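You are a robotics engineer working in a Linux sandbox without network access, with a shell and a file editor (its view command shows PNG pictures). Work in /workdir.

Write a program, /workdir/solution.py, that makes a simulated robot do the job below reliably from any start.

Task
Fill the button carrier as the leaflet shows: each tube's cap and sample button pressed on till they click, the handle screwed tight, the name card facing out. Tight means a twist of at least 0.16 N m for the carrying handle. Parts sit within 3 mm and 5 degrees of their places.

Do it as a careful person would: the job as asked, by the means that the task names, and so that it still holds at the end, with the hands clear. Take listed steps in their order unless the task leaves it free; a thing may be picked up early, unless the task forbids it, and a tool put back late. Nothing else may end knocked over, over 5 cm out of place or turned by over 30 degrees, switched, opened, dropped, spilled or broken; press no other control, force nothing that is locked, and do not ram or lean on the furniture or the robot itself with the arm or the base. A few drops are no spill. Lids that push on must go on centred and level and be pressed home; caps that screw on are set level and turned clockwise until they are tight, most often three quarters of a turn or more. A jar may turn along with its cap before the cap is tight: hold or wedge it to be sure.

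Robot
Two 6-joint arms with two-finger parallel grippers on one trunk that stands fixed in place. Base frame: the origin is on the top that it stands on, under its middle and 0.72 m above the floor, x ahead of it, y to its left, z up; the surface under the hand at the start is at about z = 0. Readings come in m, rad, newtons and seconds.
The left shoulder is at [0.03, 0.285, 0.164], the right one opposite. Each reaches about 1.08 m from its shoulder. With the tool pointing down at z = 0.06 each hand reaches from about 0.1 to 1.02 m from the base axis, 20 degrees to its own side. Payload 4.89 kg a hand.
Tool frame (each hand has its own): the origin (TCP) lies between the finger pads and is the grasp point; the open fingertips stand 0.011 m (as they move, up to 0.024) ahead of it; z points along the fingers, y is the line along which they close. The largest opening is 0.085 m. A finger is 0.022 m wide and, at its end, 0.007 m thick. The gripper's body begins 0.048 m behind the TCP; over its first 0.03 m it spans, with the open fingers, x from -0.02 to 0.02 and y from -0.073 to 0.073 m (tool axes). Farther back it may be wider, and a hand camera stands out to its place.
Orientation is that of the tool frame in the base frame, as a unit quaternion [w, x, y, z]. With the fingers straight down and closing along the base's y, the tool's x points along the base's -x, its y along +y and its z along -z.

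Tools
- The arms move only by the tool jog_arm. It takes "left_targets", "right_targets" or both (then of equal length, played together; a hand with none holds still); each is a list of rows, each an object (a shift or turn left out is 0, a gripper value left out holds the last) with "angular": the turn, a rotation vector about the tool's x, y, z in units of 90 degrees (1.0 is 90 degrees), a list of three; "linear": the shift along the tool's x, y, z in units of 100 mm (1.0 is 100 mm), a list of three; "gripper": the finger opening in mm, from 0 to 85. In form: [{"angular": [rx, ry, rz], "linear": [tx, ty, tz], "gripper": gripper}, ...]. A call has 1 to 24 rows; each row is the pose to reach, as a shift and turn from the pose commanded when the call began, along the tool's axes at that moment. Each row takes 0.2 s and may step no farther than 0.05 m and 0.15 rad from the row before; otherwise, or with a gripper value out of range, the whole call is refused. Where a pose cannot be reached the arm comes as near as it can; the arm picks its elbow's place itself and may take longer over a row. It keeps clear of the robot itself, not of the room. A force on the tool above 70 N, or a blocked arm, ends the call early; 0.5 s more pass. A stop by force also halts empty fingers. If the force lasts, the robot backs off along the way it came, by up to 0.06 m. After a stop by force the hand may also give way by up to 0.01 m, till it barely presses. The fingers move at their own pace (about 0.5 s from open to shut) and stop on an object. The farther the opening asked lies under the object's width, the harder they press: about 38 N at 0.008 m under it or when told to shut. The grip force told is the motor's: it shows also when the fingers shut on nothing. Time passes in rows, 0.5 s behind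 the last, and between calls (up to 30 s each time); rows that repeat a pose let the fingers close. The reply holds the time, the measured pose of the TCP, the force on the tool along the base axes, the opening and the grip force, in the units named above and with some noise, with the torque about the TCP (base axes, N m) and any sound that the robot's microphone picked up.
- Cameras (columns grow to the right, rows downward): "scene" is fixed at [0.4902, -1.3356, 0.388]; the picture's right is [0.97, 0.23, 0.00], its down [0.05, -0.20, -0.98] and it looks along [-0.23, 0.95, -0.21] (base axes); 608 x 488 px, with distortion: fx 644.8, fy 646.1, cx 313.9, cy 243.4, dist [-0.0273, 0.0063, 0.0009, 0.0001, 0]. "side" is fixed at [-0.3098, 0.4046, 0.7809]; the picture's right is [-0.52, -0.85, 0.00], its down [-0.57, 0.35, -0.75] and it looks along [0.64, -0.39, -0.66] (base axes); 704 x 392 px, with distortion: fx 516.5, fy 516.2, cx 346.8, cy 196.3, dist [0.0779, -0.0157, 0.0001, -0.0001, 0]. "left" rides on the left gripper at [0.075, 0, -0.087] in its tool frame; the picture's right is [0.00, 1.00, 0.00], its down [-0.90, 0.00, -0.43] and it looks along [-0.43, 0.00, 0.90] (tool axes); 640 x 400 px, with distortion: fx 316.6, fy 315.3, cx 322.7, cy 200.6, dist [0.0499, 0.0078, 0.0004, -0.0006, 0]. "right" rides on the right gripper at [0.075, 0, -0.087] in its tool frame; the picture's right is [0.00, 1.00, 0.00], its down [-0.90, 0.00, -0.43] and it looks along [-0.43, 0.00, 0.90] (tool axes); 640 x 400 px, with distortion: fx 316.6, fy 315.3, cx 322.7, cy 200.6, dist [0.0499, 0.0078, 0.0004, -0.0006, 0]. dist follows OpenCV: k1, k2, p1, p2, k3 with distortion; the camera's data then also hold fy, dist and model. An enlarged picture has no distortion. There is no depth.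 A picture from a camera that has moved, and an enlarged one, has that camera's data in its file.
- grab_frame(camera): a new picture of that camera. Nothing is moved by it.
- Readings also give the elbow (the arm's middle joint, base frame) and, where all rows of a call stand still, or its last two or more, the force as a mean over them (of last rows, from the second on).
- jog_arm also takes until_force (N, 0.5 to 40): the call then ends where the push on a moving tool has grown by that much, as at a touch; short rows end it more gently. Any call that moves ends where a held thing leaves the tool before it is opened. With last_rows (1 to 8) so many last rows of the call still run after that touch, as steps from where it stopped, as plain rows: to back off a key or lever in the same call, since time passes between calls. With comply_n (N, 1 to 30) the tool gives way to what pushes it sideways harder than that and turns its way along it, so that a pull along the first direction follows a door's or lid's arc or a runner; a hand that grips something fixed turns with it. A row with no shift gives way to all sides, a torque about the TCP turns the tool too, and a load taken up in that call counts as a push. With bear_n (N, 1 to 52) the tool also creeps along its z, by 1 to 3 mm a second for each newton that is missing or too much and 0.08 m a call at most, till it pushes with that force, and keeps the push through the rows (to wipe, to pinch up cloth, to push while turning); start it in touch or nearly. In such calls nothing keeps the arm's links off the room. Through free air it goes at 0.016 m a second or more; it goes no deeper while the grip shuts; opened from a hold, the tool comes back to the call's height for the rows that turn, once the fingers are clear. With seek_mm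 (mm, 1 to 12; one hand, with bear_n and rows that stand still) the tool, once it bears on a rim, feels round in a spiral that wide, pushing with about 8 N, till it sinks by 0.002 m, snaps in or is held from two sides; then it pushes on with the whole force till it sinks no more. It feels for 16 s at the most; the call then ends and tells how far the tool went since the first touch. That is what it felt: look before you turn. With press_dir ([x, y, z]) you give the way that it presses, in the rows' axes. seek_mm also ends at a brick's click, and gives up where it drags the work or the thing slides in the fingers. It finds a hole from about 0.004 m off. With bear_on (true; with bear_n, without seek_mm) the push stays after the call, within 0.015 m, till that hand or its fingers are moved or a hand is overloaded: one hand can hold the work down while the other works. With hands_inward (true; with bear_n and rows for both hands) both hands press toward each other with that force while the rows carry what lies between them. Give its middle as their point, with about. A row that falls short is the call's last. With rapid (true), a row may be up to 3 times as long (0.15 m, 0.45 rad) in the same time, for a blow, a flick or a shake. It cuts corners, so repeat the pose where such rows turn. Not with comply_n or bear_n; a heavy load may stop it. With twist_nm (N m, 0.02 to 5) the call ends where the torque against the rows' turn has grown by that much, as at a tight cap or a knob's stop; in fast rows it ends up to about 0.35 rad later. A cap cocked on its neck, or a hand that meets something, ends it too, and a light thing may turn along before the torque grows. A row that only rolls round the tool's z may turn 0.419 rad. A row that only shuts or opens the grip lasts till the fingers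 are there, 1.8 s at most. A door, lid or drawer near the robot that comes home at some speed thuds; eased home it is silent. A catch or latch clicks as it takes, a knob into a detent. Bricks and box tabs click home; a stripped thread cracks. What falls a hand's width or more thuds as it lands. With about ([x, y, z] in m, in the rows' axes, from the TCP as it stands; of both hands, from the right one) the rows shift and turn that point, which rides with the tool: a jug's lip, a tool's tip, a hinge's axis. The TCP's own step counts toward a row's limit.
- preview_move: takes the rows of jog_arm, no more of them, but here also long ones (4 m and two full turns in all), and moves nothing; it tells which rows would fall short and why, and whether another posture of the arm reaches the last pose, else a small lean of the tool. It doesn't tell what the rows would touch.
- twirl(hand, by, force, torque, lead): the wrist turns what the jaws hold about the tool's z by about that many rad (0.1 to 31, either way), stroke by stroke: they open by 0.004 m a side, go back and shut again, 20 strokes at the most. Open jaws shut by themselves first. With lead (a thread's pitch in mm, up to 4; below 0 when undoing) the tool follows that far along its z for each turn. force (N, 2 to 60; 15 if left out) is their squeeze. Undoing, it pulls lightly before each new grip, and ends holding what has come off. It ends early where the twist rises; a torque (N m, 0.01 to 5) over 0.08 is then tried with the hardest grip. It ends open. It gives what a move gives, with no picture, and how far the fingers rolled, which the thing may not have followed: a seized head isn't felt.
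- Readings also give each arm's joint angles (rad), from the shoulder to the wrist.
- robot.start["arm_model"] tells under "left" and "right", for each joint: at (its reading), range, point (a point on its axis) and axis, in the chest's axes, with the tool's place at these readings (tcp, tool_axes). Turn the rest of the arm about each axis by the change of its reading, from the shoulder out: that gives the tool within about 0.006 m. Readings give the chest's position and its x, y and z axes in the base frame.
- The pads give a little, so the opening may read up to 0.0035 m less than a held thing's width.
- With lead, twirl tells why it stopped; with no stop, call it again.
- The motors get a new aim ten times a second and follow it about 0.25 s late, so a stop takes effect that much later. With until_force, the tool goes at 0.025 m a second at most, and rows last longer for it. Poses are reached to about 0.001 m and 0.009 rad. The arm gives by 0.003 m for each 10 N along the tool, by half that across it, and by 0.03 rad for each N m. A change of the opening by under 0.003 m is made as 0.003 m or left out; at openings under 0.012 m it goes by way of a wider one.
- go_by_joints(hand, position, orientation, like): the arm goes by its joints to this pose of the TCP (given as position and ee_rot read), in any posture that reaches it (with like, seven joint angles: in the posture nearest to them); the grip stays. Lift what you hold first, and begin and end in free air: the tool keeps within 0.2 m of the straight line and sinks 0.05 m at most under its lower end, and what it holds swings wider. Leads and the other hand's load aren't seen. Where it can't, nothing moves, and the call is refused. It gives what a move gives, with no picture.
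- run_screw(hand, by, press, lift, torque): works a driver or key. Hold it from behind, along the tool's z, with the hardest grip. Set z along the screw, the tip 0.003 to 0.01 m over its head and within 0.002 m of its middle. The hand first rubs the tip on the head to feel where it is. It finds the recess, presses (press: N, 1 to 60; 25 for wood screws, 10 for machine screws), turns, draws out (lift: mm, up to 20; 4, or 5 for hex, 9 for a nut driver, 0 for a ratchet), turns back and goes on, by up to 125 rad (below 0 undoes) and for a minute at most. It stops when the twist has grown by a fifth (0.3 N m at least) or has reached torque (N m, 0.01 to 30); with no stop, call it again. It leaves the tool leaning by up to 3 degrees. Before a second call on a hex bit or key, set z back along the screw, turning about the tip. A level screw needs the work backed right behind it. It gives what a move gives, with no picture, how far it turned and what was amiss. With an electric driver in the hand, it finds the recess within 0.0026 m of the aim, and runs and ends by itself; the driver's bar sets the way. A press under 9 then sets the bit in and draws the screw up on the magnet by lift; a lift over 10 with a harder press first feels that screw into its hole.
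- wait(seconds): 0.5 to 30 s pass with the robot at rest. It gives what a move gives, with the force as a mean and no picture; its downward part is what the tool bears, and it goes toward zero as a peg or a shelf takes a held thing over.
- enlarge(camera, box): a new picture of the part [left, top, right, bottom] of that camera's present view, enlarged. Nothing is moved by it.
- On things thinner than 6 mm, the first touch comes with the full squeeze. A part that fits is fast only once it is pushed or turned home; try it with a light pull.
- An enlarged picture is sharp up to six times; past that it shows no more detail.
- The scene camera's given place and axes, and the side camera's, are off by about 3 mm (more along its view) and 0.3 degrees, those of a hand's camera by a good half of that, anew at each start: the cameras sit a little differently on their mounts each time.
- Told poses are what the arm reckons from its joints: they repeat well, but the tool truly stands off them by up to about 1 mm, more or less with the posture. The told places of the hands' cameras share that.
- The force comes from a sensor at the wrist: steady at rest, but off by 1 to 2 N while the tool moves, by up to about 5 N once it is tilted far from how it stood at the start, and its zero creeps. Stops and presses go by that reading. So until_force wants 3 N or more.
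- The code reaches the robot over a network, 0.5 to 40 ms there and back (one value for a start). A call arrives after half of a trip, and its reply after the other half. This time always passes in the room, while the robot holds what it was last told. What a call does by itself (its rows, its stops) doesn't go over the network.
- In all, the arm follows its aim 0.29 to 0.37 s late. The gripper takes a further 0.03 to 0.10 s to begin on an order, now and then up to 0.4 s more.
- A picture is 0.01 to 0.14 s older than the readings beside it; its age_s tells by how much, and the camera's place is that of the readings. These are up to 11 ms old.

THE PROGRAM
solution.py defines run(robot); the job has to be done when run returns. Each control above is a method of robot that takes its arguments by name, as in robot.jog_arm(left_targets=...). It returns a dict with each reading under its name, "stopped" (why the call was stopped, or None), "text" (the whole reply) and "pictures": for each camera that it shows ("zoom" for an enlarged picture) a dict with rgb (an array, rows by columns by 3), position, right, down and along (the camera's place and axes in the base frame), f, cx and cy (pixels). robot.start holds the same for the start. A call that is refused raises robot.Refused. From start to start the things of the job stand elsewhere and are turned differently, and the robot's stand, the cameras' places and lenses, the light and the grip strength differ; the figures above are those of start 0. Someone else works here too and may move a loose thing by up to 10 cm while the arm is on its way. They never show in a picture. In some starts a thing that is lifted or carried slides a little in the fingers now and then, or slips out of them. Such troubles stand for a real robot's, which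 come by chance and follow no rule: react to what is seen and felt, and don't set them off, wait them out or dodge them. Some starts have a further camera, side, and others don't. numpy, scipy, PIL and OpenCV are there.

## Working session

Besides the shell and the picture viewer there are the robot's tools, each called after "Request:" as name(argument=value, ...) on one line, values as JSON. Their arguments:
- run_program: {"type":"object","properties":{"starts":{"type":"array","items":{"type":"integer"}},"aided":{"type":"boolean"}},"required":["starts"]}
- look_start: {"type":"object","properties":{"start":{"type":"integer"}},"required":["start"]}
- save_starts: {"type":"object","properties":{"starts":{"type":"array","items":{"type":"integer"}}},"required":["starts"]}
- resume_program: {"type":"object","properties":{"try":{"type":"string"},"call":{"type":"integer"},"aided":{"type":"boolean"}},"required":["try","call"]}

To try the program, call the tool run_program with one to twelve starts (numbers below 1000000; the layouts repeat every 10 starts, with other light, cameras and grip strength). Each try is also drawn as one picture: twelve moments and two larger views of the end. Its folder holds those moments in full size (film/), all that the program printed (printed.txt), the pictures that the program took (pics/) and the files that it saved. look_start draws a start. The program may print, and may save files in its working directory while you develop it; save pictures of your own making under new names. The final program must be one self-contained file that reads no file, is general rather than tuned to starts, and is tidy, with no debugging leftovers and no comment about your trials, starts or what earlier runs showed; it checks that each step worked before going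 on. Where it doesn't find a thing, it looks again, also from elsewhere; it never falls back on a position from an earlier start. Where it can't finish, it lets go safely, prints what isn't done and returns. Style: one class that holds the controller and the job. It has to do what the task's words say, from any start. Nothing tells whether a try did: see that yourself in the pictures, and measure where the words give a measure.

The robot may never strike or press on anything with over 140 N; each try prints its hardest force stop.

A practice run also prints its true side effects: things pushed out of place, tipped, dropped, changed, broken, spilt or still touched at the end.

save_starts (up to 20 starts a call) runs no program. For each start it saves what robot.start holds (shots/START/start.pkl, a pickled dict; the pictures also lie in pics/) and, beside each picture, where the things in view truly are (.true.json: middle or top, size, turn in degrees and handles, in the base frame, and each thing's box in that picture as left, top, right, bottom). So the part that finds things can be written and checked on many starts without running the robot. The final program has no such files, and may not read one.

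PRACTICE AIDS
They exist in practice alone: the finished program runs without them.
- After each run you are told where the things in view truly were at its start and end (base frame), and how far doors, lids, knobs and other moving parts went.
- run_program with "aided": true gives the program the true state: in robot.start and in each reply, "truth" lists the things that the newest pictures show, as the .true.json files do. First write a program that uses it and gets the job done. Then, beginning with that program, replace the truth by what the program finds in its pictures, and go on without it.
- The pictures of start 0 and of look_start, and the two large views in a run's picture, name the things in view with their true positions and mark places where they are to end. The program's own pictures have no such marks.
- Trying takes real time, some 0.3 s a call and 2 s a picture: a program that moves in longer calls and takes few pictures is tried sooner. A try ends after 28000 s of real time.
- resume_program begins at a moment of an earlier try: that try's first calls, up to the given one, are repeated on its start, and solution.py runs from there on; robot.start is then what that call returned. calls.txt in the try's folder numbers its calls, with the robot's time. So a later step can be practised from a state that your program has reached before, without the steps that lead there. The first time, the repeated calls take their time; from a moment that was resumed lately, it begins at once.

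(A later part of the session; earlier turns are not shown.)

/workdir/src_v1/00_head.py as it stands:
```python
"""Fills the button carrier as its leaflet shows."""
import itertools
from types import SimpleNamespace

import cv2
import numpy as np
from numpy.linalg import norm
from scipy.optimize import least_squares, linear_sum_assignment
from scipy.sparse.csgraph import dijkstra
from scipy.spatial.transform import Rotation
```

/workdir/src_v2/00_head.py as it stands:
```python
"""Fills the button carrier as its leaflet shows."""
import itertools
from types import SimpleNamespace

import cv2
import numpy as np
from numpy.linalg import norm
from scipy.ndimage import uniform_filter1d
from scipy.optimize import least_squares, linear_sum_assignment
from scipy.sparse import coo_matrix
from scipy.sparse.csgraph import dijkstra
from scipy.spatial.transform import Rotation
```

```bash
cd /workdir; ls; wc -l src/*.py; cat mk.sh; cat src/00_head.py src/10_geom.py
```

```text
base0.py
bound.pkl
d1.txt
d2.txt
d8.py
dev.py
devlog.py
dry.py
dryc.py
exp1.py
exp2.py
exp3.py
exp_collect.py
fail4.pkl
fail8.pkl
holds.pkl
lib.py
meas.py
mk.sh
mont.py
pics
runs
rv.py
shots
solution.py
src
src_v1
src_v2
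start0
t1.py
t10.py
t11.py
t12.py
t13.py
t14.py
t15.py
t16.py
t17.py
t18.py
t19.py
t2.py
t20.py
t21.py
t22.py
t23.py
t24.py
t25.py
t26.py
t27.py
t28.py
t29.py
t3.py
t30.py
t31.py
t32.py
t33.py
t34.py
t35.py
t36.py
t37.py
t38.py
t39.py
t4.py
t40.py
t41.py
t42.py
t5.py
t6.py
t7.py
t8.py
t9.py
v
x.py
x_harness.py
   13 src/00_head.py
  218 src/10_geom.py
  241 src/20_view.py
  193 src/30_find.py
   78 src/35_fallen.py
  109 src/40_parts.py
  289 src/50_motion.py
  587 src/60_job.py
 1728 total
#!/bin/bash
# mk.sh dev [run part] | final
cd /workdir
if [ "$1" = final ]; then cat src/*.py > solution.py; else cat src/*.py devlog.py > solution.py; [ -n "$2" ] && echo "RESUME=('$2','$3')" >> solution.py; fi
[ -n "$4" ] && cat $4 >> solution.py
python3 -c "import solution"
"""Fills the button carrier as its leaflet shows."""
import contextlib
import itertools
from types import SimpleNamespace

import cv2
import numpy as np
from numpy.linalg import norm
from scipy.ndimage import uniform_filter1d
from scipy.optimize import least_squares, linear_sum_assignment
from scipy.sparse import coo_matrix
from scipy.sparse.csgraph import dijkstra
from scipy.spatial.transform import Rotation

# ---------------------------------------------------------------- geometry

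X, Y, Z = np.eye(3)
DOWN = np.diag([-1.0, 1.0, -1.0])


def turn(axis, angle):
    return Rotation.from_rotvec(np.multiply(axis, angle)).as_matrix()


def unit(v):
    return v / np.maximum(norm(v, axis=-1, keepdims=True), 1e-12)


def wrap(angle):
    return (angle + np.pi) % (2 * np.pi) - np.pi


def at(p, z):
    """The point over p at the height z."""
    return np.array([p[0], p[1], z])


def pointing_down(yaw, tilt=0.0):
    """Tool axes: fingers down, then tilted about the line they close along."""
    return turn(Z, yaw) @ DOWN @ turn(Y, tilt)


def solid(centre, half=(0, 0, 0), radius=0.0, rounding=0.0, axes=np.eye(3)):
    """A box that is widened sideways by radius and all round by rounding."""
    return np.r_[centre, half, radius, rounding, np.ravel(axes)]


def upright(p, radius, top, foot=0.0):
    return solid(at(p, (top + foot) / 2), (0, 0, (top - foot) / 2), radius)


def capsule(a, b, radius):
    a, b = np.asarray(a, float), np.asarray(b, float)
    z = unit(b - a)
    x = unit(np.cross(z, [0.31, 0.53, 0.79]))
    return solid((a + b) / 2, (0, 0, norm(b - a) / 2), 0, radius, np.c_[x, np.cross(z, x), z])


def distance_to(points, solids):
    """Distance of each point to the nearest of the solids."""
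    best = np.full(points.shape[:-1], 9.0)
    for s in solids:
        d = np.abs((points - s[:3]) @ s[8:].reshape(3, 3)) - s[3:6]
        side = np.hypot(np.maximum(d[..., 0], 0), np.maximum(d[..., 1], 0)) - s[6]
        best = np.minimum(best, np.hypot(np.maximum(side, 0), np.maximum(d[..., 2], 0)) - s[7])
    return best


# ---------------------------------------------------------------- the arms

SHOULDER_Z, UPPER_ARM, FOREARM, WRIST_OUT, WRIST_ON, TOOL_LENGTH = 0.164, 0.425, 0.392, 0.134, 0.1, 0.242
FOOT = np.array([0.06, -0.42, 0.0])
MIRROR = {"right": np.array([1.0, 1.0, 1.0]), "left": np.array([1.0, -1.0, 1.0])}
JOINT_LOW = np.array([-2.9, -1.55, 0.3, -1.05, 0.3, -2.98])
JOINT_HIGH = np.array([2.9, 1.85, 2.8, 4.6, 2.84, 2.98])
CAMERA_AT = np.array([0.075, 0.0, -0.087])
SIGHT = np.array([-0.259, 0.0, 0.966])
HANDS = ("left", "right")
OTHER = {"left": "right", "right": "left"}
LEVER = np.array([0.7, 0.7, 0.5, 0.3, 0.25, 0.1])
PARKED = np.array([[swing, -0.35, 1.45, 1.1, np.pi / 2, 0] for swing in (0.3, 0, -0.3, -0.6, -1.1, -1.7, -2.3, 0.7)]
                  + [[swing, -0.05, 0.55, 0.5, np.pi / 2, 0] for swing in (1.3, 1.6, 1.9, 2.2)])
POST = [upright((0, 0), 0.052, 0.085), solid((-0.025, 0, 0.097), (0.096, 0.03, 0.012)),
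        capsule((-0.008, 0, 0.11), (-0.19, 0, 0.86), 0.022), solid((-0.13, 0, 0.87), (0.07, 0.06, 0.04))]
FEET = [capsule(FOOT * m + 0.052 * Z, FOOT * m + 0.058 * Z, 0.106) for m in MIRROR.values()]


def arm_axes(q0):
    zero = np.zeros_like(q0)
    return np.stack([np.cos(q0), np.sin(q0), zero], -1), np.stack([-np.sin(q0), np.cos(q0), zero], -1)


def forward(hand, q):
    """TCP, tool axes and the links (end, end, radius) for rows of joint angles."""
    q = np.atleast_2d(q)
    ahead, out = arm_axes(q[:, 0])
    c = q.T[:, :, None]
    shoulder = FOOT + SHOULDER_Z * Z + 0 * ahead
    elbow = shoulder + UPPER_ARM * (np.cos(c[1]) * Z + np.sin(c[1]) * ahead)
    wrist1 = elbow + FOREARM * (np.cos(c[1] + c[2]) * Z + np.sin(c[1] + c[2]) * ahead)
    pitch = c[1] + c[2] - c[3]
    link = np.cos(pitch) * ahead - np.sin(pitch) * Z
    wrist2 = wrist1 + WRIST_OUT * out
    wrist3 = wrist2 + WRIST_ON * link
    z = np.cos(c[4]) * out - np.sin(c[4]) * (np.cos(pitch) * Z + np.sin(pitch) * ahead)
    x = -np.cos(c[5]) * link - np.sin(c[5]) * np.cross(z, link)
    m = MIRROR[hand]
    links = [(shoulder - 0.15 * Z, shoulder + 0.01 * Z, 0.062),
             (shoulder + 0.04 * out, shoulder + 0.158 * out, 0.06),
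             (shoulder + 0.138 * out, elbow + 0.138 * out, 0.052),
             (elbow + 0.027 * out, elbow + 0.15 * out, 0.06),
             (elbow + 0.007 * out, wrist1 + 0.007 * out, 0.042),
             (wrist1 - 0.015 * out, wrist2, 0.043),
             (wrist2 - 0.015 * link, wrist3, 0.043),
             (wrist3 - 0.02 * z, wrist3 + 0.11 * z, 0.043)]
    axes = np.stack([x * m, np.cross(z * m, x * m), z * m], -1)
    return (wrist3 + TOOL_LENGTH * z) * m, axes, [(a * m, b * m, r) for a, b, r in links]


def inverse(hand, tcp, axes):
    """Joint angles (elbow up) for rows of poses; NaN where there are none."""
    m = MIRROR[hand]
    axes = np.reshape(axes, (-1, 3, 3))
    x, z = axes[:, :, 0] * m, axes[:, :, 2] * m
    wrist3 = np.atleast_2d(tcp) * m - TOOL_LENGTH * z - FOOT - SHOULDER_Z * Z
    x, z = x + 0 * wrist3, z + 0 * wrist3
    reach = np.hypot(wrist3[:, 0], wrist3[:, 1])
    q0 = wrap(np.arctan2(wrist3[:, 1], wrist3[:, 0]) - np.arcsin(np.minimum(WRIST_OUT / reach, 1)))
    ahead, out = arm_axes(q0)
    q4 = np.arccos(np.clip((z * out).sum(1), -1, 1))
    pitch = np.arctan2(-(z * ahead).sum(1), -z[:, 2])
    link = np.cos(pitch)[:, None] * ahead - np.sin(pitch)[:, None] * Z
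    wrist1 = wrist3 - WRIST_ON * link
    far, high = (wrist1 * ahead).sum(1), wrist1[:, 2]
    bend = (far ** 2 + high ** 2 - UPPER_ARM ** 2 - FOREARM ** 2) / (2 * UPPER_ARM * FOREARM)
    q2 = np.arccos(np.clip(bend, -1, 1))
    q1 = np.arctan2(far, high) - np.arctan2(FOREARM * np.sin(q2), UPPER_ARM + FOREARM * np.cos(q2))
    q5 = np.arctan2(-(x * np.cross(z, link)).sum(1), -(x * link).sum(1))
    q = np.c_[q0, q1, q2, q1 + q2 - pitch, q4, q5]
    q[~joints_allowed(q) | (reach < WRIST_OUT + 0.03)] = np.nan
    return q


def joints_allowed(q):
    return np.all((q > JOINT_LOW) & (q < JOINT_HIGH), axis=-1)


def tip_of(width):
    """How far the fingertips stand ahead of the TCP at this opening."""
    return np.sqrt(0.057 ** 2 - (width / 2 - 0.006) ** 2) - 0.0327


def gripper_balls(width):
    """The gripper as balls (x, y, z, radius) in the tool frame."""
    tip, half = tip_of(width), width / 2
    knuckle = np.array([half + 0.022, tip - 0.054])
    crank = np.array([0.056 + 0.12 * width, -0.064 - 0.3 * width])
    balls = [(0, 0, -0.066, 0.022), (0, 0, -0.118, 0.04), (0.083, 0, -0.1, 0.023),
             (0.056, 0, -0.115, 0.014), (-0.042, 0, -0.094, 0.02), (-0.042, 0, -0.112, 0.02)]
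    for s in (-1, 1):
        balls += [(0, s * 0.021, -0.084, 0.023), (0, s * (half + 0.012), tip - 0.054, 0.013)]
        for x in (-0.006, 0.006):
            balls += [(1.5 * x, s * (half + 0.003), tip - 0.002, 0.002)]
            balls += [(x, s * (half + r), tip - d, r) for d, r in ((0.005, 0.005), (0.015, 0.0055), (0.026, 0.006), (0.037, 0.007))]
            balls += [(x, s * y, z, 0.008) for y, z in np.linspace(knuckle, crank, 5)]
    return np.array(balls)


def link_balls(links, spacing=0.04):
    """Links as balls: centres (rows, balls, 3) and radii."""
    centres, radii = [], []
    for a, b, r in links:
        t = np.linspace(0, 1, int(norm(b[0] - a[0]) / spacing) + 2)
        centres.append(a[:, None] + (b - a)[:, None] * t[:, None])
        radii += [r] * len(t)
    return np.concatenate(centres, 1), np.array(radii)


def link_distance(points, link):
    a, b, r = link
    along = (b - a)[:, None]
    t = np.clip(((points - a[:, None]) * along).sum(-1) / (along ** 2).sum(-1), 0, 1)
    return norm(points - a[:, None] - t[..., None] * along, axis=-1) - r


def arm_solids(hand, q):
    tcp, axes, links = forward(hand, q)
    tcp, axes = tcp[0], axes[0]
    return [capsule(a[0], b[0], r) for a, b, r in links] + [
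        solid(tcp + axes @ [0, 0, -0.05], (0.02, 0.07, 0.075), axes=axes),
        solid(tcp + axes @ [0.022, 0, -0.105], (0.08, 0.04, 0.025), axes=axes)]


def eased(count):
    """Fractions of a move that begins and ends gently."""
    t = np.arange(1, count + 1) / count
    return t * t * (3 - 2 * t)


def cheapest_way(points, cost, first, last):
    """The cells that lead through a lattice from first to last at the least cost per length; None if there are none."""
    cells = np.pad(np.arange(cost.size).reshape(cost.shape), 1, constant_values=-1)
    a = np.tile(np.arange(cost.size), 5)
    b = np.concatenate([np.roll(cells, step, (0, 1, 2))[1:-1, 1:-1, 1:-1].ravel()
                        for step in ((1, 0, 0), (0, 1, 0), (0, 0, 1), (1, 1, 0), (1, -1, 0))])
    first, last = np.ravel_multi_index(np.transpose([first, last]), cost.shape)
    weight = (norm(points.reshape(-1, 3)[a] - points.reshape(-1, 3)[b], axis=1) + 1e-4) * (cost.flat[a] + cost.flat[b])
    good = (b >= 0) & np.isfinite(weight)
    total, before = dijkstra(coo_matrix((weight[good], (a[good], b[good])), (cost.size, cost.size)).tocsr(), False, first, True)
    if not np.isfinite(total[last]):
        return None
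    way = [last]
    while way[-1] != first:
        way.append(before[way[-1]])
    return np.unravel_index(way[::-1], cost.shape)


def resampled(rows, lengths, fractions):
    """Rows at these fractions of a way whose steps have these lengths."""
    marks = np.r_[0, np.cumsum(lengths + 1e-9)]
    return np.stack([np.interp(fractions * marks[-1], marks, column) for column in rows.T], 1)


def paced(way):
    """Evenly timed rows along a way of places and turned angles, its corners rounded and taken slowly."""
    lengths = norm(np.diff(way * [1, 1, 1, 0.1], axis=0), axis=1)
    fine = resampled(way, lengths, np.linspace(0, 1, int(lengths.sum() / 0.002) + 3))
    steps = np.diff(uniform_filter1d(np.pad(fine, ((5, 5), (0, 0)), "edge"), 11, axis=0, mode="nearest"), axis=0)
    bends = norm(np.gradient(unit(steps * [1, 1, 1, 0.1]), axis=0), axis=1)
    times = np.max([norm(steps[:, :3], axis=1) / 0.022, np.abs(steps[:, 3]) / 0.1, bends / 0.6], 0)
    return resampled(way[0] + np.vstack([np.zeros(4), np.cumsum(steps, 0)]), times, eased(int(1.2 * times.sum()) + 2))
```

```bash
cd /workdir; cat src/20_view.py src/30_find.py
```

```text
# ---------------------------------------------------------------- pictures

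TABLE_TINT = np.array([0.79, 1.0, 1.14])
# For each colour: its hue, how far the hue may be off, and its least saturation.
COLOURS = {"pink": (322, 30, 0.25), "purple": (264, 22, 0.25), "blue": (228, 12, 0.4),
           "teal": (174, 19, 0.38), "yellow": (54, 13, 0.47), "orange": (21, 12, 0.48)}


def make_view(picture, gains=np.ones(3)):
    """A picture with its camera as told."""
    rgb = cv2.GaussianBlur(np.float32(np.asarray(picture["rgb"]) * gains / 255), (0, 0), 0.7)
    lens = np.array([[picture["f"], 0, picture["cx"]], [0, picture.get("fy", picture["f"]), picture["cy"]], [0, 0, 1]])
    return SimpleNamespace(rgb=rgb, lens=lens, dist=np.array(picture.get("dist", np.zeros(5)), float),
                           eye=np.array(picture["position"], float),
                           axes=np.array([picture["right"], picture["down"], picture["along"]], float).T)


def corrected(view, correction):
    """The view with its camera shifted and turned in its own axes."""
    return SimpleNamespace(**dict(vars(view), eye=view.eye + view.axes @ correction[:3], axes=view.axes @ turn(correction[3:], 1)))


def project(view, points):
    c = (np.asarray(points, float) - view.eye) @ view.axes
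    x, y = np.moveaxis(c[..., :2] / np.maximum(c[..., 2:], 1e-3), -1, 0)
    k1, k2, p1, p2, k3 = view.dist
    r2 = np.minimum(x * x + y * y, 3)
    radial = 1 + r2 * (k1 + r2 * (k2 + r2 * k3))
    u = x * radial + 2 * p1 * x * y + p2 * (r2 + 2 * x * x)
    v = y * radial + 2 * p2 * x * y + p1 * (r2 + 2 * y * y)
    return np.stack([u, v], -1) * np.diag(view.lens)[:2] + view.lens[:2, 2]


def in_picture(view, points, border=2):
    pixels, size = project(view, points), np.array(view.rgb.shape[1::-1])
    return np.all((pixels >= border) & (pixels <= size - 1 - border), axis=-1)


def sample(view, points):
    """The colours that the view shows at these points; black outside the picture."""
    pixels = np.float32(np.clip(project(view, points), -9, 9999))
    grid = pixels.reshape(-1, pixels.shape[-2], 2)
    return cv2.remap(view.rgb, grid[..., 0], grid[..., 1], cv2.INTER_LINEAR).reshape(pixels.shape[:-1] + (3,))


def grid_on(centre, half, step, axes=np.eye(3)):
    """Points of a plane, rows along its first axis and columns along its second."""
    a, b = (np.arange(-h, h + step / 2, step) for h in np.broadcast_to(half, 2))
    return centre + a[:, None, None] * axes[:, 0] + b[:, None] * axes[:, 1]


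def white_balance(views):
    """Gains that give the table, which fills most of what lies before the robot, its usual tint."""
    rgb = np.vstack([sample(view, grid_on(0.2 * X, (0.2, 0.5), 0.005)).reshape(-1, 3) for view in views])
    tints = rgb[rgb[:, 1] > 0.2] / rgb[rgb[:, 1] > 0.2, 1:2]
    tint = np.median(tints, axis=0)
    for spread in (0.2, 0.12, 0.08):
        tint = np.median(tints[norm(tints - tint, axis=1) < spread], axis=0)
    return TABLE_TINT / tint


def hsv(rgb):
    return np.moveaxis(cv2.cvtColor(rgb.reshape(-1, 1, 3), cv2.COLOR_RGB2HSV).reshape(rgb.shape), -1, 0)


def hue_near(hue, middle, spread):
    return np.abs((hue - middle + 180) % 360 - 180) < spread


def is_coloured(rgb, colour):
    hue, saturation, value = hsv(rgb)
    middle, spread, least = COLOURS[colour]
    return hue_near(hue, middle, spread) & (saturation > least) & (value > 0.1)


def is_table(rgb):
    hue, saturation, value = hsv(rgb)
    return hue_near(hue, 204, 14) & (saturation > 0.18) & (saturation < 0.46) & (value > 0.2)


def is_light_wood(rgb):
    hue, saturation, value = hsv(rgb)
    return hue_near(hue, 42, 8) & (saturation > 0.2) & (saturation < 0.5) & (value > 0.15)


def is_dark_wood(rgb):
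    hue, saturation, value = hsv(rgb)
    return hue_near(hue, 12, 22) & (saturation > 0.08) & (saturation < 0.56) & (value > 0.08) & (value < 0.7)


def is_white(rgb):
    hue, saturation, value = hsv(rgb)
    return (saturation < 0.17) & (value > 0.42)


def is_paper(rgb):
    hue, saturation, value = hsv(rgb)
    return (saturation < 0.17) & (value > 0.25)


def whiteness(rgb):
    return 1.7 * rgb.min(-1) - 0.7 * rgb.max(-1)


def patch(x, y, half, border):
    """A pattern that takes the mean within a rectangle less the mean of its border."""
    beyond = np.maximum(np.abs(x) - half[0], np.abs(y) - half[1])
    inside, around = beyond <= 0, (beyond > 0) & (beyond <= border)
    return inside / inside.sum() - around / around.sum()


def best_match(view, layers, centre, half, size, step, yaws, axes=np.eye(3)):
    """The best score, place and yaw of a thing that reaches size from its middle, within half of centre.

    Each layer is a height, a function that rates colours, and the thing's pattern at that height.
    """
    cells = grid_on(np.zeros(3), step * np.ceil(size / step), step)
    points = grid_on(centre, np.add(half, size), step, axes)
    rated = [np.float32(rate(sample(view, points + height * axes[:, 2]))) for height, rate, _ in layers]
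    found = []
    for yaw in yaws:
        x, y, _ = np.moveaxis(cells @ turn(Z, yaw), -1, 0)
        score = sum(cv2.matchTemplate(r, np.float32(layer[2](x, y)), cv2.TM_CCORR) for r, layer in zip(rated, layers))
        row, column = np.array(np.unravel_index(score.argmax(), score.shape)) + len(cells) // 2
        found.append((score.max(), points[row, column], yaw))
    return max(found, key=lambda f: f[0])


# ---------------------------------------------------------------- fitting outlines

# Each of these rates, for lines of colours that run from inside a thing to outside, where its edge is.

def black_edge(lines):
    return np.gradient(np.sqrt(lines.max(-1)), axis=1)


def white_edge(lines):
    return -np.gradient(np.sqrt(np.maximum(whiteness(lines), 0) + 0.05), axis=1)


def colour_edge(lines):
    root = np.sqrt(lines + 0.01)
    bright = root.mean(-1, keepdims=True)
    return norm(np.gradient(np.concatenate([root / bright, 0.5 * np.log(bright)], -1), axis=1), axis=-1)


def across_of(view, outline):
    """The directions that cross an outline outward, square to the line of sight."""
    points, outward, tangent = outline
    across = unit(np.cross(points - view.eye, tangent))
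    return across * np.sign((across * outward).sum(-1, keepdims=True))


def edge_rating(view, outline, gap):
    """For each point of outlines: how clear an edge is there (0 to 1), and the colour just inside."""
    step = gap * across_of(view, outline)
    pairs = np.stack([sample(view, outline[0] - step), sample(view, outline[0] + step)], -2)
    strength = colour_edge(pairs.reshape(-1, 2, 3))[:, 0].reshape(pairs.shape[:-2])
    return strength / (strength + 0.1), pairs[..., 0, :]


def scan_across(view, outline, edge, reach, count=33):
    """Lines across an outline: their directions, the steps along them, and the edge's strength (about 1 at best) there."""
    points, tangent, across = outline[0], outline[2], across_of(view, outline)
    steps = np.linspace(-reach, reach, count)
    lines = points[:, None] + across[:, None] * steps[:, None]
    strength = edge(np.mean([sample(view, lines + s * tangent[:, None]) for s in np.linspace(-0.0006, 0.0006, 5)], 0))
    strength = np.maximum(strength, 0) * in_picture(view, lines).all(1)[:, None]
    return across, steps, strength / max(np.percentile(strength.max(1), 70), 1e-6)


def best_shift(view, outline, edge, reach, axes):
    """The shift along the first two axes that lays the outline on the most edges, and how much it stands out."""
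    across, steps, strength = scan_across(view, outline, edge, 1.5 * reach, 61)
    shifts = grid_on(np.zeros(3), reach, reach / 20, axes).reshape(-1, 3)
    cells = np.rint((shifts @ across.T - steps[0]) / (steps[1] - steps[0])).astype(int)
    score = np.minimum(strength, 0.6)[np.arange(len(across)), cells].mean(1)
    return shifts[score.argmax()], score.max() / max(np.median(score), 1e-6)


def find_edges(view, outline, edge, reach):
    """For each point of an outline: the plane through the camera in which its edge lies, and a weight."""
    across, steps, strength = scan_across(view, outline, edge, reach)
    peak, top = strength.argmax(1), strength.max(1)
    share = np.maximum(strength - 0.6 * top[:, None], 0) * (np.abs(np.arange(len(steps)) - peak[:, None]) < 9) + 1e-12
    found = outline[0] + across * (share @ steps / share.sum(1))[:, None]
    weight = (peak > 0) * (peak < len(steps) - 1) * np.minimum(top / 0.5, 1) ** 2
    return unit(np.cross(found - view.eye, outline[2])) @ view.axes, weight


def fit_outlines(scene, guess, edge, reaches, pull=0.0):
    """Fits scene(values) -> [(view, outline), ...] to the pictures; gives the values and the share of edges that agree."""
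    values = guess = np.asarray(guess, float)
    for reach in reaches:
        edges = [find_edges(view, outline, edge, reach) for view, outline in scene(values)]
        weights = np.concatenate([weight for _, weight in edges])

        def misses(v):
            return np.concatenate([((outline[0] - view.eye) @ view.axes * planes).sum(1)
                                   for (view, outline), (planes, _) in zip(scene(v), edges)])

        values = values + least_squares(lambda d: np.r_[misses(values + d) * weights, (values + d - guess) * pull], 0 * values,
                                        loss="cauchy", f_scale=max(reach / 8, 0.0002), x_scale=0.001, gtol=None, max_nfev=15).x
    return values, np.mean((np.abs(misses(values)) < 0.0006) & (weights > 0.2))


def round_outline(view, top, radius, wall=0.0, up=Z, count=60):
    """Points, outward directions and tangents round a cylinder that goes down from top by wall; also for rows of poses."""
    top, up = top[..., None, :], up[..., None, :]
    side = unit(np.cross(up, view.eye - top))
    run = np.arange(0.002, wall, max(wall / 12, 0.002))
    angles = np.r_[np.arange(0.5, count) * 2 * np.pi / count, np.repeat([0.5 * np.pi, 1.5 * np.pi], len(run))][:, None]
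    outward = np.cos(angles) * np.cross(side, up) + np.sin(angles) * side
    foot = (np.cos(angles) > 0) == ((up * (view.eye - top)).sum(-1, keepdims=True) > 0)
    rim = np.arange(len(angles))[:, None] < count
    depth = np.where(rim, wall * foot, np.r_[np.zeros(count), run, run][:, None])
    return top + radius * outward - depth * up, outward + up * rim * (1 - 2 * foot) * (wall > 0), np.where(rim, np.cross(up, outward), up)


def box_outline(centre, axes, half, runs):
    """The same for a rectangle; runs gives for its +x, +y, -x and -y side where along it the points lie."""
    sides = zip((X, Y, -X, -Y), (Y, X, Y, X), runs)
    rows = [(out * np.r_[half, 0] + s * along, out, along) for out, along, run in sides for s in run]
    points, outward, tangent = np.array(rows).transpose(1, 0, 2) @ axes.T
    return centre + points, outward, tangent


def box_silhouette(eye, half):
    """The same for a box as seen from eye, all in the box's own axes."""
    rows, e = [], np.eye(3)
    for (i, k), a, b in itertools.product(itertools.combinations(range(3), 2), (-1, 1), (-1, 1)):
        if (a * eye[i] > half[i]) != (b * eye[k] > half[k]):
            out, along = a * e[i] + b * e[k], 3 - i - k
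            run = np.linspace(-1, 1, 8 + int(300 * half[along])) * max(half[along] - 0.002, 0.0002)
            rows += [(out * half + s * e[along], out, e[along]) for s in run]
    return np.array(rows).transpose(1, 0, 2)


def joined(outlines):
    return [np.concatenate(each, -2) for each in zip(*outlines)]


# ---------------------------------------------------------------- finding the things

CARRIER_HALF, CARRIER_TOP = np.array([0.072, 0.1]), 0.03
HOLES = np.array([(0.042 * row, 0.068 * column, 0) for row in (1, -1) for column in (1, 0, -1)])
CARD_HALF, CARD_TOP = np.array([0.001, 0.042, 0.025]), 0.058
PLATE_HALF, PLATE_AT, PLATE_TOP = (0.03, 0.105), -0.045, 0.008
LEAFLET_HALF, LEAFLET_LEAN = np.array([0.15, 0.212, 0.002]), np.radians(30)
PLAN_AT, PLAN_SCALE = np.array([0.046, -0.136, 0.0]), 0.427
# Round parts: radius, height, the height of the top at the start, and the rings that show in a picture.
# A ring is its radius, its depth under the top, and how far its wall goes down from there.
ROUND = {
    "tube": SimpleNamespace(radius=0.0145, height=0.095, top=0.1, rings=[(0.0131, 0.0021, 0.0039), (0.0128, 0.0016, 0)]),
    "cap": SimpleNamespace(radius=0.0185, height=0.019, top=0.019, rings=[(0.0178, 0.001, 0.018), (0.0038, 0, 0)]),
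    "button": SimpleNamespace(radius=0.0115, height=0.013, top=0.024, rings=[(0.0109, 0.0012, 0.0051), (0.0087, 0, 0)]),
    "handle": SimpleNamespace(radius=0.016, height=0.141, top=0.148, rings=[(0.016, 0.004, 0.017), (0.0123, 0, 0)])}


def finger_outline(tcp, axes, width):
    half, tip = width / 2, tip_of(width)
    rows = []
    for s in (-1, 1):
        rows += [((x, s * half, tip), Z, X) for x in np.linspace(-0.005, 0.005, 8)]
        rows += [((-0.011, s * half, tip - z), -X, Z) for z in np.linspace(0.006, 0.022, 8)]
        rows += [((0.0095, s * (half + y), tip - 0.0015), Z, Y) for y in np.linspace(0.0015, 0.0055, 8)]
    points, outward, tangent = np.array(rows).transpose(1, 0, 2) @ axes.T
    return tcp + points, outward, tangent


def ring_share(mask, inner, outer):
    """For each cell: the share of the ring around it, given in cells, that lies in the mask."""
    n = int(outer)
    r = np.hypot(*np.mgrid[-n:n + 1, -n:n + 1])
    ring = np.float32((r >= inner) & (r <= outer))
    return cv2.filter2D(np.float32(mask), -1, ring / ring.sum(), borderType=cv2.BORDER_CONSTANT)


def is_part(rgb, kind, colour):
    return is_white(rgb) if kind == "tube" else is_dark_wood(rgb) if kind == "handle" else is_coloured(rgb, colour)


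def find_round(view, kind, colour, top, half):
    """Places near top (the middle of its top face) where such a round part shows, the likeliest first."""
    shape = ROUND[kind]
    step, below = shape.radius / 9, np.dot(shape.rings[0], [0, 1, 0.5]) * Z
    points = grid_on(top - below, np.add(half, 2 * shape.radius), step)
    rgb = sample(view, points)
    mask = is_part(rgb, kind, colour)
    score = (ring_share(mask, 6.5, 8) if kind == "cap" else ring_share(mask, 0, 7.5)) - 2 * ring_share(mask | ~in_picture(view, points), 13, 16)
    if kind in ("cap", "button") and top[2] < 0.03:
        score *= np.minimum(ring_share(is_table(rgb) | is_light_wood(rgb), 13, 16) / 0.45, 1)
    score[:17], score[-17:], score[:, :17], score[:, -17:] = 0, 0, 0, 0
    found = []
    while score.max() > 0.55 and len(found) < 12:
        around = norm(points - points.reshape(-1, 3)[score.argmax()], axis=-1) < 2 * shape.radius
        found.append(points[around & (score > 0.85 * score.max())].mean(0) + below)
        score[around] = 0
    return found


def top_outline(view, kind, top, up=Z, wider=0.0):
    """The outline of a round part that is seen from over its top."""
    return joined([round_outline(view, top - depth * up, radius + wider, wall, up, int(4000 * radius))
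                   for radius, depth, wall in ROUND[kind].rings])


def fit_round(view, kind, top):
    """The middle of an upright round part's top face, from its outline; None if the outline isn't there."""
    def scene(v):
        return [(view, top_outline(view, kind, top + at(v, 0), wider=v[2]))]

    shift, clarity = best_shift(*scene(np.zeros(3))[0], colour_edge, 0.005, np.eye(3))
    narrow = max(0.0012, 2.5 * norm(top - view.eye) / view.lens[0, 0])
    v, share = fit_outlines(scene, shift, colour_edge, (narrow, narrow), pull=[0, 0, 2])
    fit_round.last = v, share, clarity
    return top + at(v, 0) if clarity > 1.6 and share > 0.45 else None


def find_slide(view, kind, top, up, across):
    """How far a round part has slid between pads that close along across."""
    slides = np.array(list(itertools.product(np.arange(-8, 9) * 0.00025, np.arange(-3, 4) * 0.0003, np.arange(-32, 13) * 0.0005)))
    shifts = slides @ [np.cross(across, Z), across, Z]
    points, outward, tangent = top_outline(view, kind, top, up)
    score = edge_rating(view, (points + shifts[:, None], outward, tangent), 0.0003)[0].mean(1)
    best = (score - 0.02 * (slides[:, 0] / 0.001) ** 2).argmax()
    find_slide.last = score[best] / np.median(score)
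    return shifts[best] * (score[best] > 1.4 * np.median(score))


def label_votes(view, top):
    """How much of each colour the side of a tube shows."""
    toward = unit((view.eye - top) * [1, 1, 0])
    side = np.array([turn(Z, a) @ toward for a in np.linspace(-0.7, 0.7, 7)])
    points = top + 0.0145 * side - np.linspace(0.02, 0.042, 12)[:, None, None] * Z
    slant = norm((view.eye - top)[:2]) / (view.eye - top)[2]
    return np.array([is_coloured(sample(view, points), colour).mean() for colour in COLOURS]) * (0.12 < slant < 0.9)


def carrier_outline(view, place):
    axes = turn(Z, place[2])
    long, short = np.linspace(-0.085, 0.085, 60), np.linspace(-0.058, 0.058, 40)
    rim = box_outline(at(place, CARRIER_TOP - 0.0006), axes, CARRIER_HALF, (long, short, long[np.abs(long) > 0.055], short))
    return joined([rim] + [round_outline(view, at(place, CARRIER_TOP) + axes @ hole, 0.0163, count=30) for hole in HOLES])


def fit_carrier(view, place, reach=0.006):
    """The carrier's x, y and yaw, with its card holder on its -x side; None if it isn't near place."""
    place = place + best_shift(view, carrier_outline(view, place), colour_edge, reach, np.eye(3))[0]
    narrow = max(0.0012, 2 * norm(at(place, CARRIER_TOP) - view.eye) / view.lens[0, 0])
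    place, share = fit_outlines(lambda v: [(view, carrier_outline(view, v))], place, colour_edge, (2 * narrow, narrow, narrow))
    clarity = best_shift(view, carrier_outline(view, place), colour_edge, 0.006, np.eye(3))[1]
    fit_carrier.last = share, clarity
    return place if clarity > 1.45 else None


def find_carrier(view, near, half):
    layer = CARRIER_TOP, lambda rgb: 1.0 * is_dark_wood(rgb) - is_table(rgb), lambda x, y: patch(x, y, CARRIER_HALF, 0.012)
    _, middle, yaw = best_match(view, [layer], at(near, 0), half, 0.14, 0.003, np.radians(np.arange(-90, 90, 3)))
    place = fit_carrier(view, at(middle, yaw))
    if place is None:
        return None
    axes = turn(Z, place[2])
    brass = [1 - is_table(sample(view, grid_on(at(place, 0.02) + s * 0.083 * axes[:, 0], (0.003, 0.04), 0.002, axes))).mean() for s in (-1, 1)]
    return place + [0, 0, np.pi * (brass[1] > brass[0] + 0.4)]


def find_leaflet(view):
    """The middle of the leaflet's lower edge and its axes (up the sheet, to its left, out of it), or None."""
    def foot(x, y):
        sheet = (x > 0) & (x < 0.012) & (np.abs(y) < LEAFLET_HALF[1])
        table = (x > -0.015) & (x < 0.012) & (np.abs(y) < LEAFLET_HALF[1] + 0.015) & ~sheet
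        return sheet / sheet.sum() - table / table.sum()

    layer = 0.002, lambda rgb: 1.0 * is_paper(rgb) - is_table(rgb), foot
    score, middle, yaw = best_match(view, [layer], np.array([0.38, -0.3, 0]), (0.15, 0.25), 0.23, 0.003, np.radians(np.arange(-40, 41)))
    return (middle, turn(Z, yaw) @ turn(Y, LEAFLET_LEAN - np.pi / 2)) if score > 1.2 else None


def read_plan(view, middle, axes):
    """The colour of each hole, from the leaflet's drawing of the carrier from above; None if it can't be read."""
    layer = 0.0, lambda rgb: ~is_paper(rgb) | (rgb.max(-1) < 0.3), lambda x, y: patch(x, y, PLAN_SCALE * CARRIER_HALF, 0.006)
    score, middle, yaw = best_match(view, [layer], middle, 0.03, 0.06, 0.001, np.radians(np.arange(-4, 5, 2)), axes)
    spots = np.array([grid_on(middle + PLAN_SCALE * axes @ turn(Z, yaw) @ hole, 0.005, 0.001, axes) for hole in HOLES])
    rgb = sample(view, spots)
    votes = np.array([is_coloured(rgb, colour).mean((1, 2)) for colour in COLOURS]).T
    holes, colours = linear_sum_assignment(-votes)
    read_plan.last = score, votes
    return [list(COLOURS)[i] for i in colours] if score > 0.5 and votes[holes, colours].min() > 0.2 else None


def find_wall(view):
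    """How far the table is seen to go to the left, where a wall stands."""
    points = grid_on(np.array([0.35, 0.6, 0]), (0.12, 0.3), 0.004)
    table = is_table(sample(view, points)).mean(0) > 0.5
    return points[0, np.cumsum(2 * table - 1).argmax(), 1]


def find_card(view, near, half):
    """The middle of the card's top edge and its axes (across, along and up), with the handle's cup on its -y side; or None."""
    plate = PLATE_TOP, is_light_wood, lambda x, y: patch(x, y - PLATE_AT, PLATE_HALF, 0.008)
    edge = CARD_TOP, whiteness, lambda x, y: 2 * patch(x, y, (0.0012, CARD_HALF[1]), 0.004)
    score, middle, yaw = best_match(view, [plate, edge], at(near, 0), half, 0.17, 0.0015, np.radians(np.arange(0, 360, 3)))
    find_card.last = score
    return (at(middle, CARD_TOP), turn(Z, yaw)) if score > 0.6 else None


def fit_card(view, top, axes):
    """The same more exactly, from the outline of the card's upper part."""
    half = CARD_HALF * [1, 1, 0.7]
    outline = box_silhouette((view.eye - top) @ axes + half[2] * Z, half)
    outline = outline[:, outline[0, :, 2] > 0.001 - half[2]]
    outline[0, :, 2] -= half[2]

    def scene(v):
        points, outward, tangent = outline @ (turn(Z, v[2]) @ axes).T
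        return [(view, (top + axes @ at(v, 0) + points, outward, tangent))]

    v = np.zeros(3)
    for reach in (0.004, 0.012):
        v = v + best_shift(*scene(v)[0], white_edge, reach, axes)[0] @ axes
        v, share = fit_outlines(scene, v, white_edge, (0.003, 0.0015, 0.0012))
    fit_card.last = v, share
    return (top + axes @ at(v, 0), turn(Z, v[2]) @ axes) if share > 0.6 else None


def shows_print(view, top, axes):
    """Whether the face of the card that is turned to the camera has writing on it."""
    face = top - 0.016 * axes[:, 2] + np.sign((view.eye - top) @ axes[:, 0]) * CARD_HALF[0] * axes[:, 0]
    shade = sample(view, grid_on(face, (0.032, 0.008), 0.0004, axes[:, 1:])).mean(-1)
    paper = cv2.morphologyEx(shade, cv2.MORPH_CLOSE, np.ones((15, 1)))
    shows_print.last = np.mean(shade < 0.8 * paper)
    return np.mean(shade < 0.8 * paper) > 0.04
```

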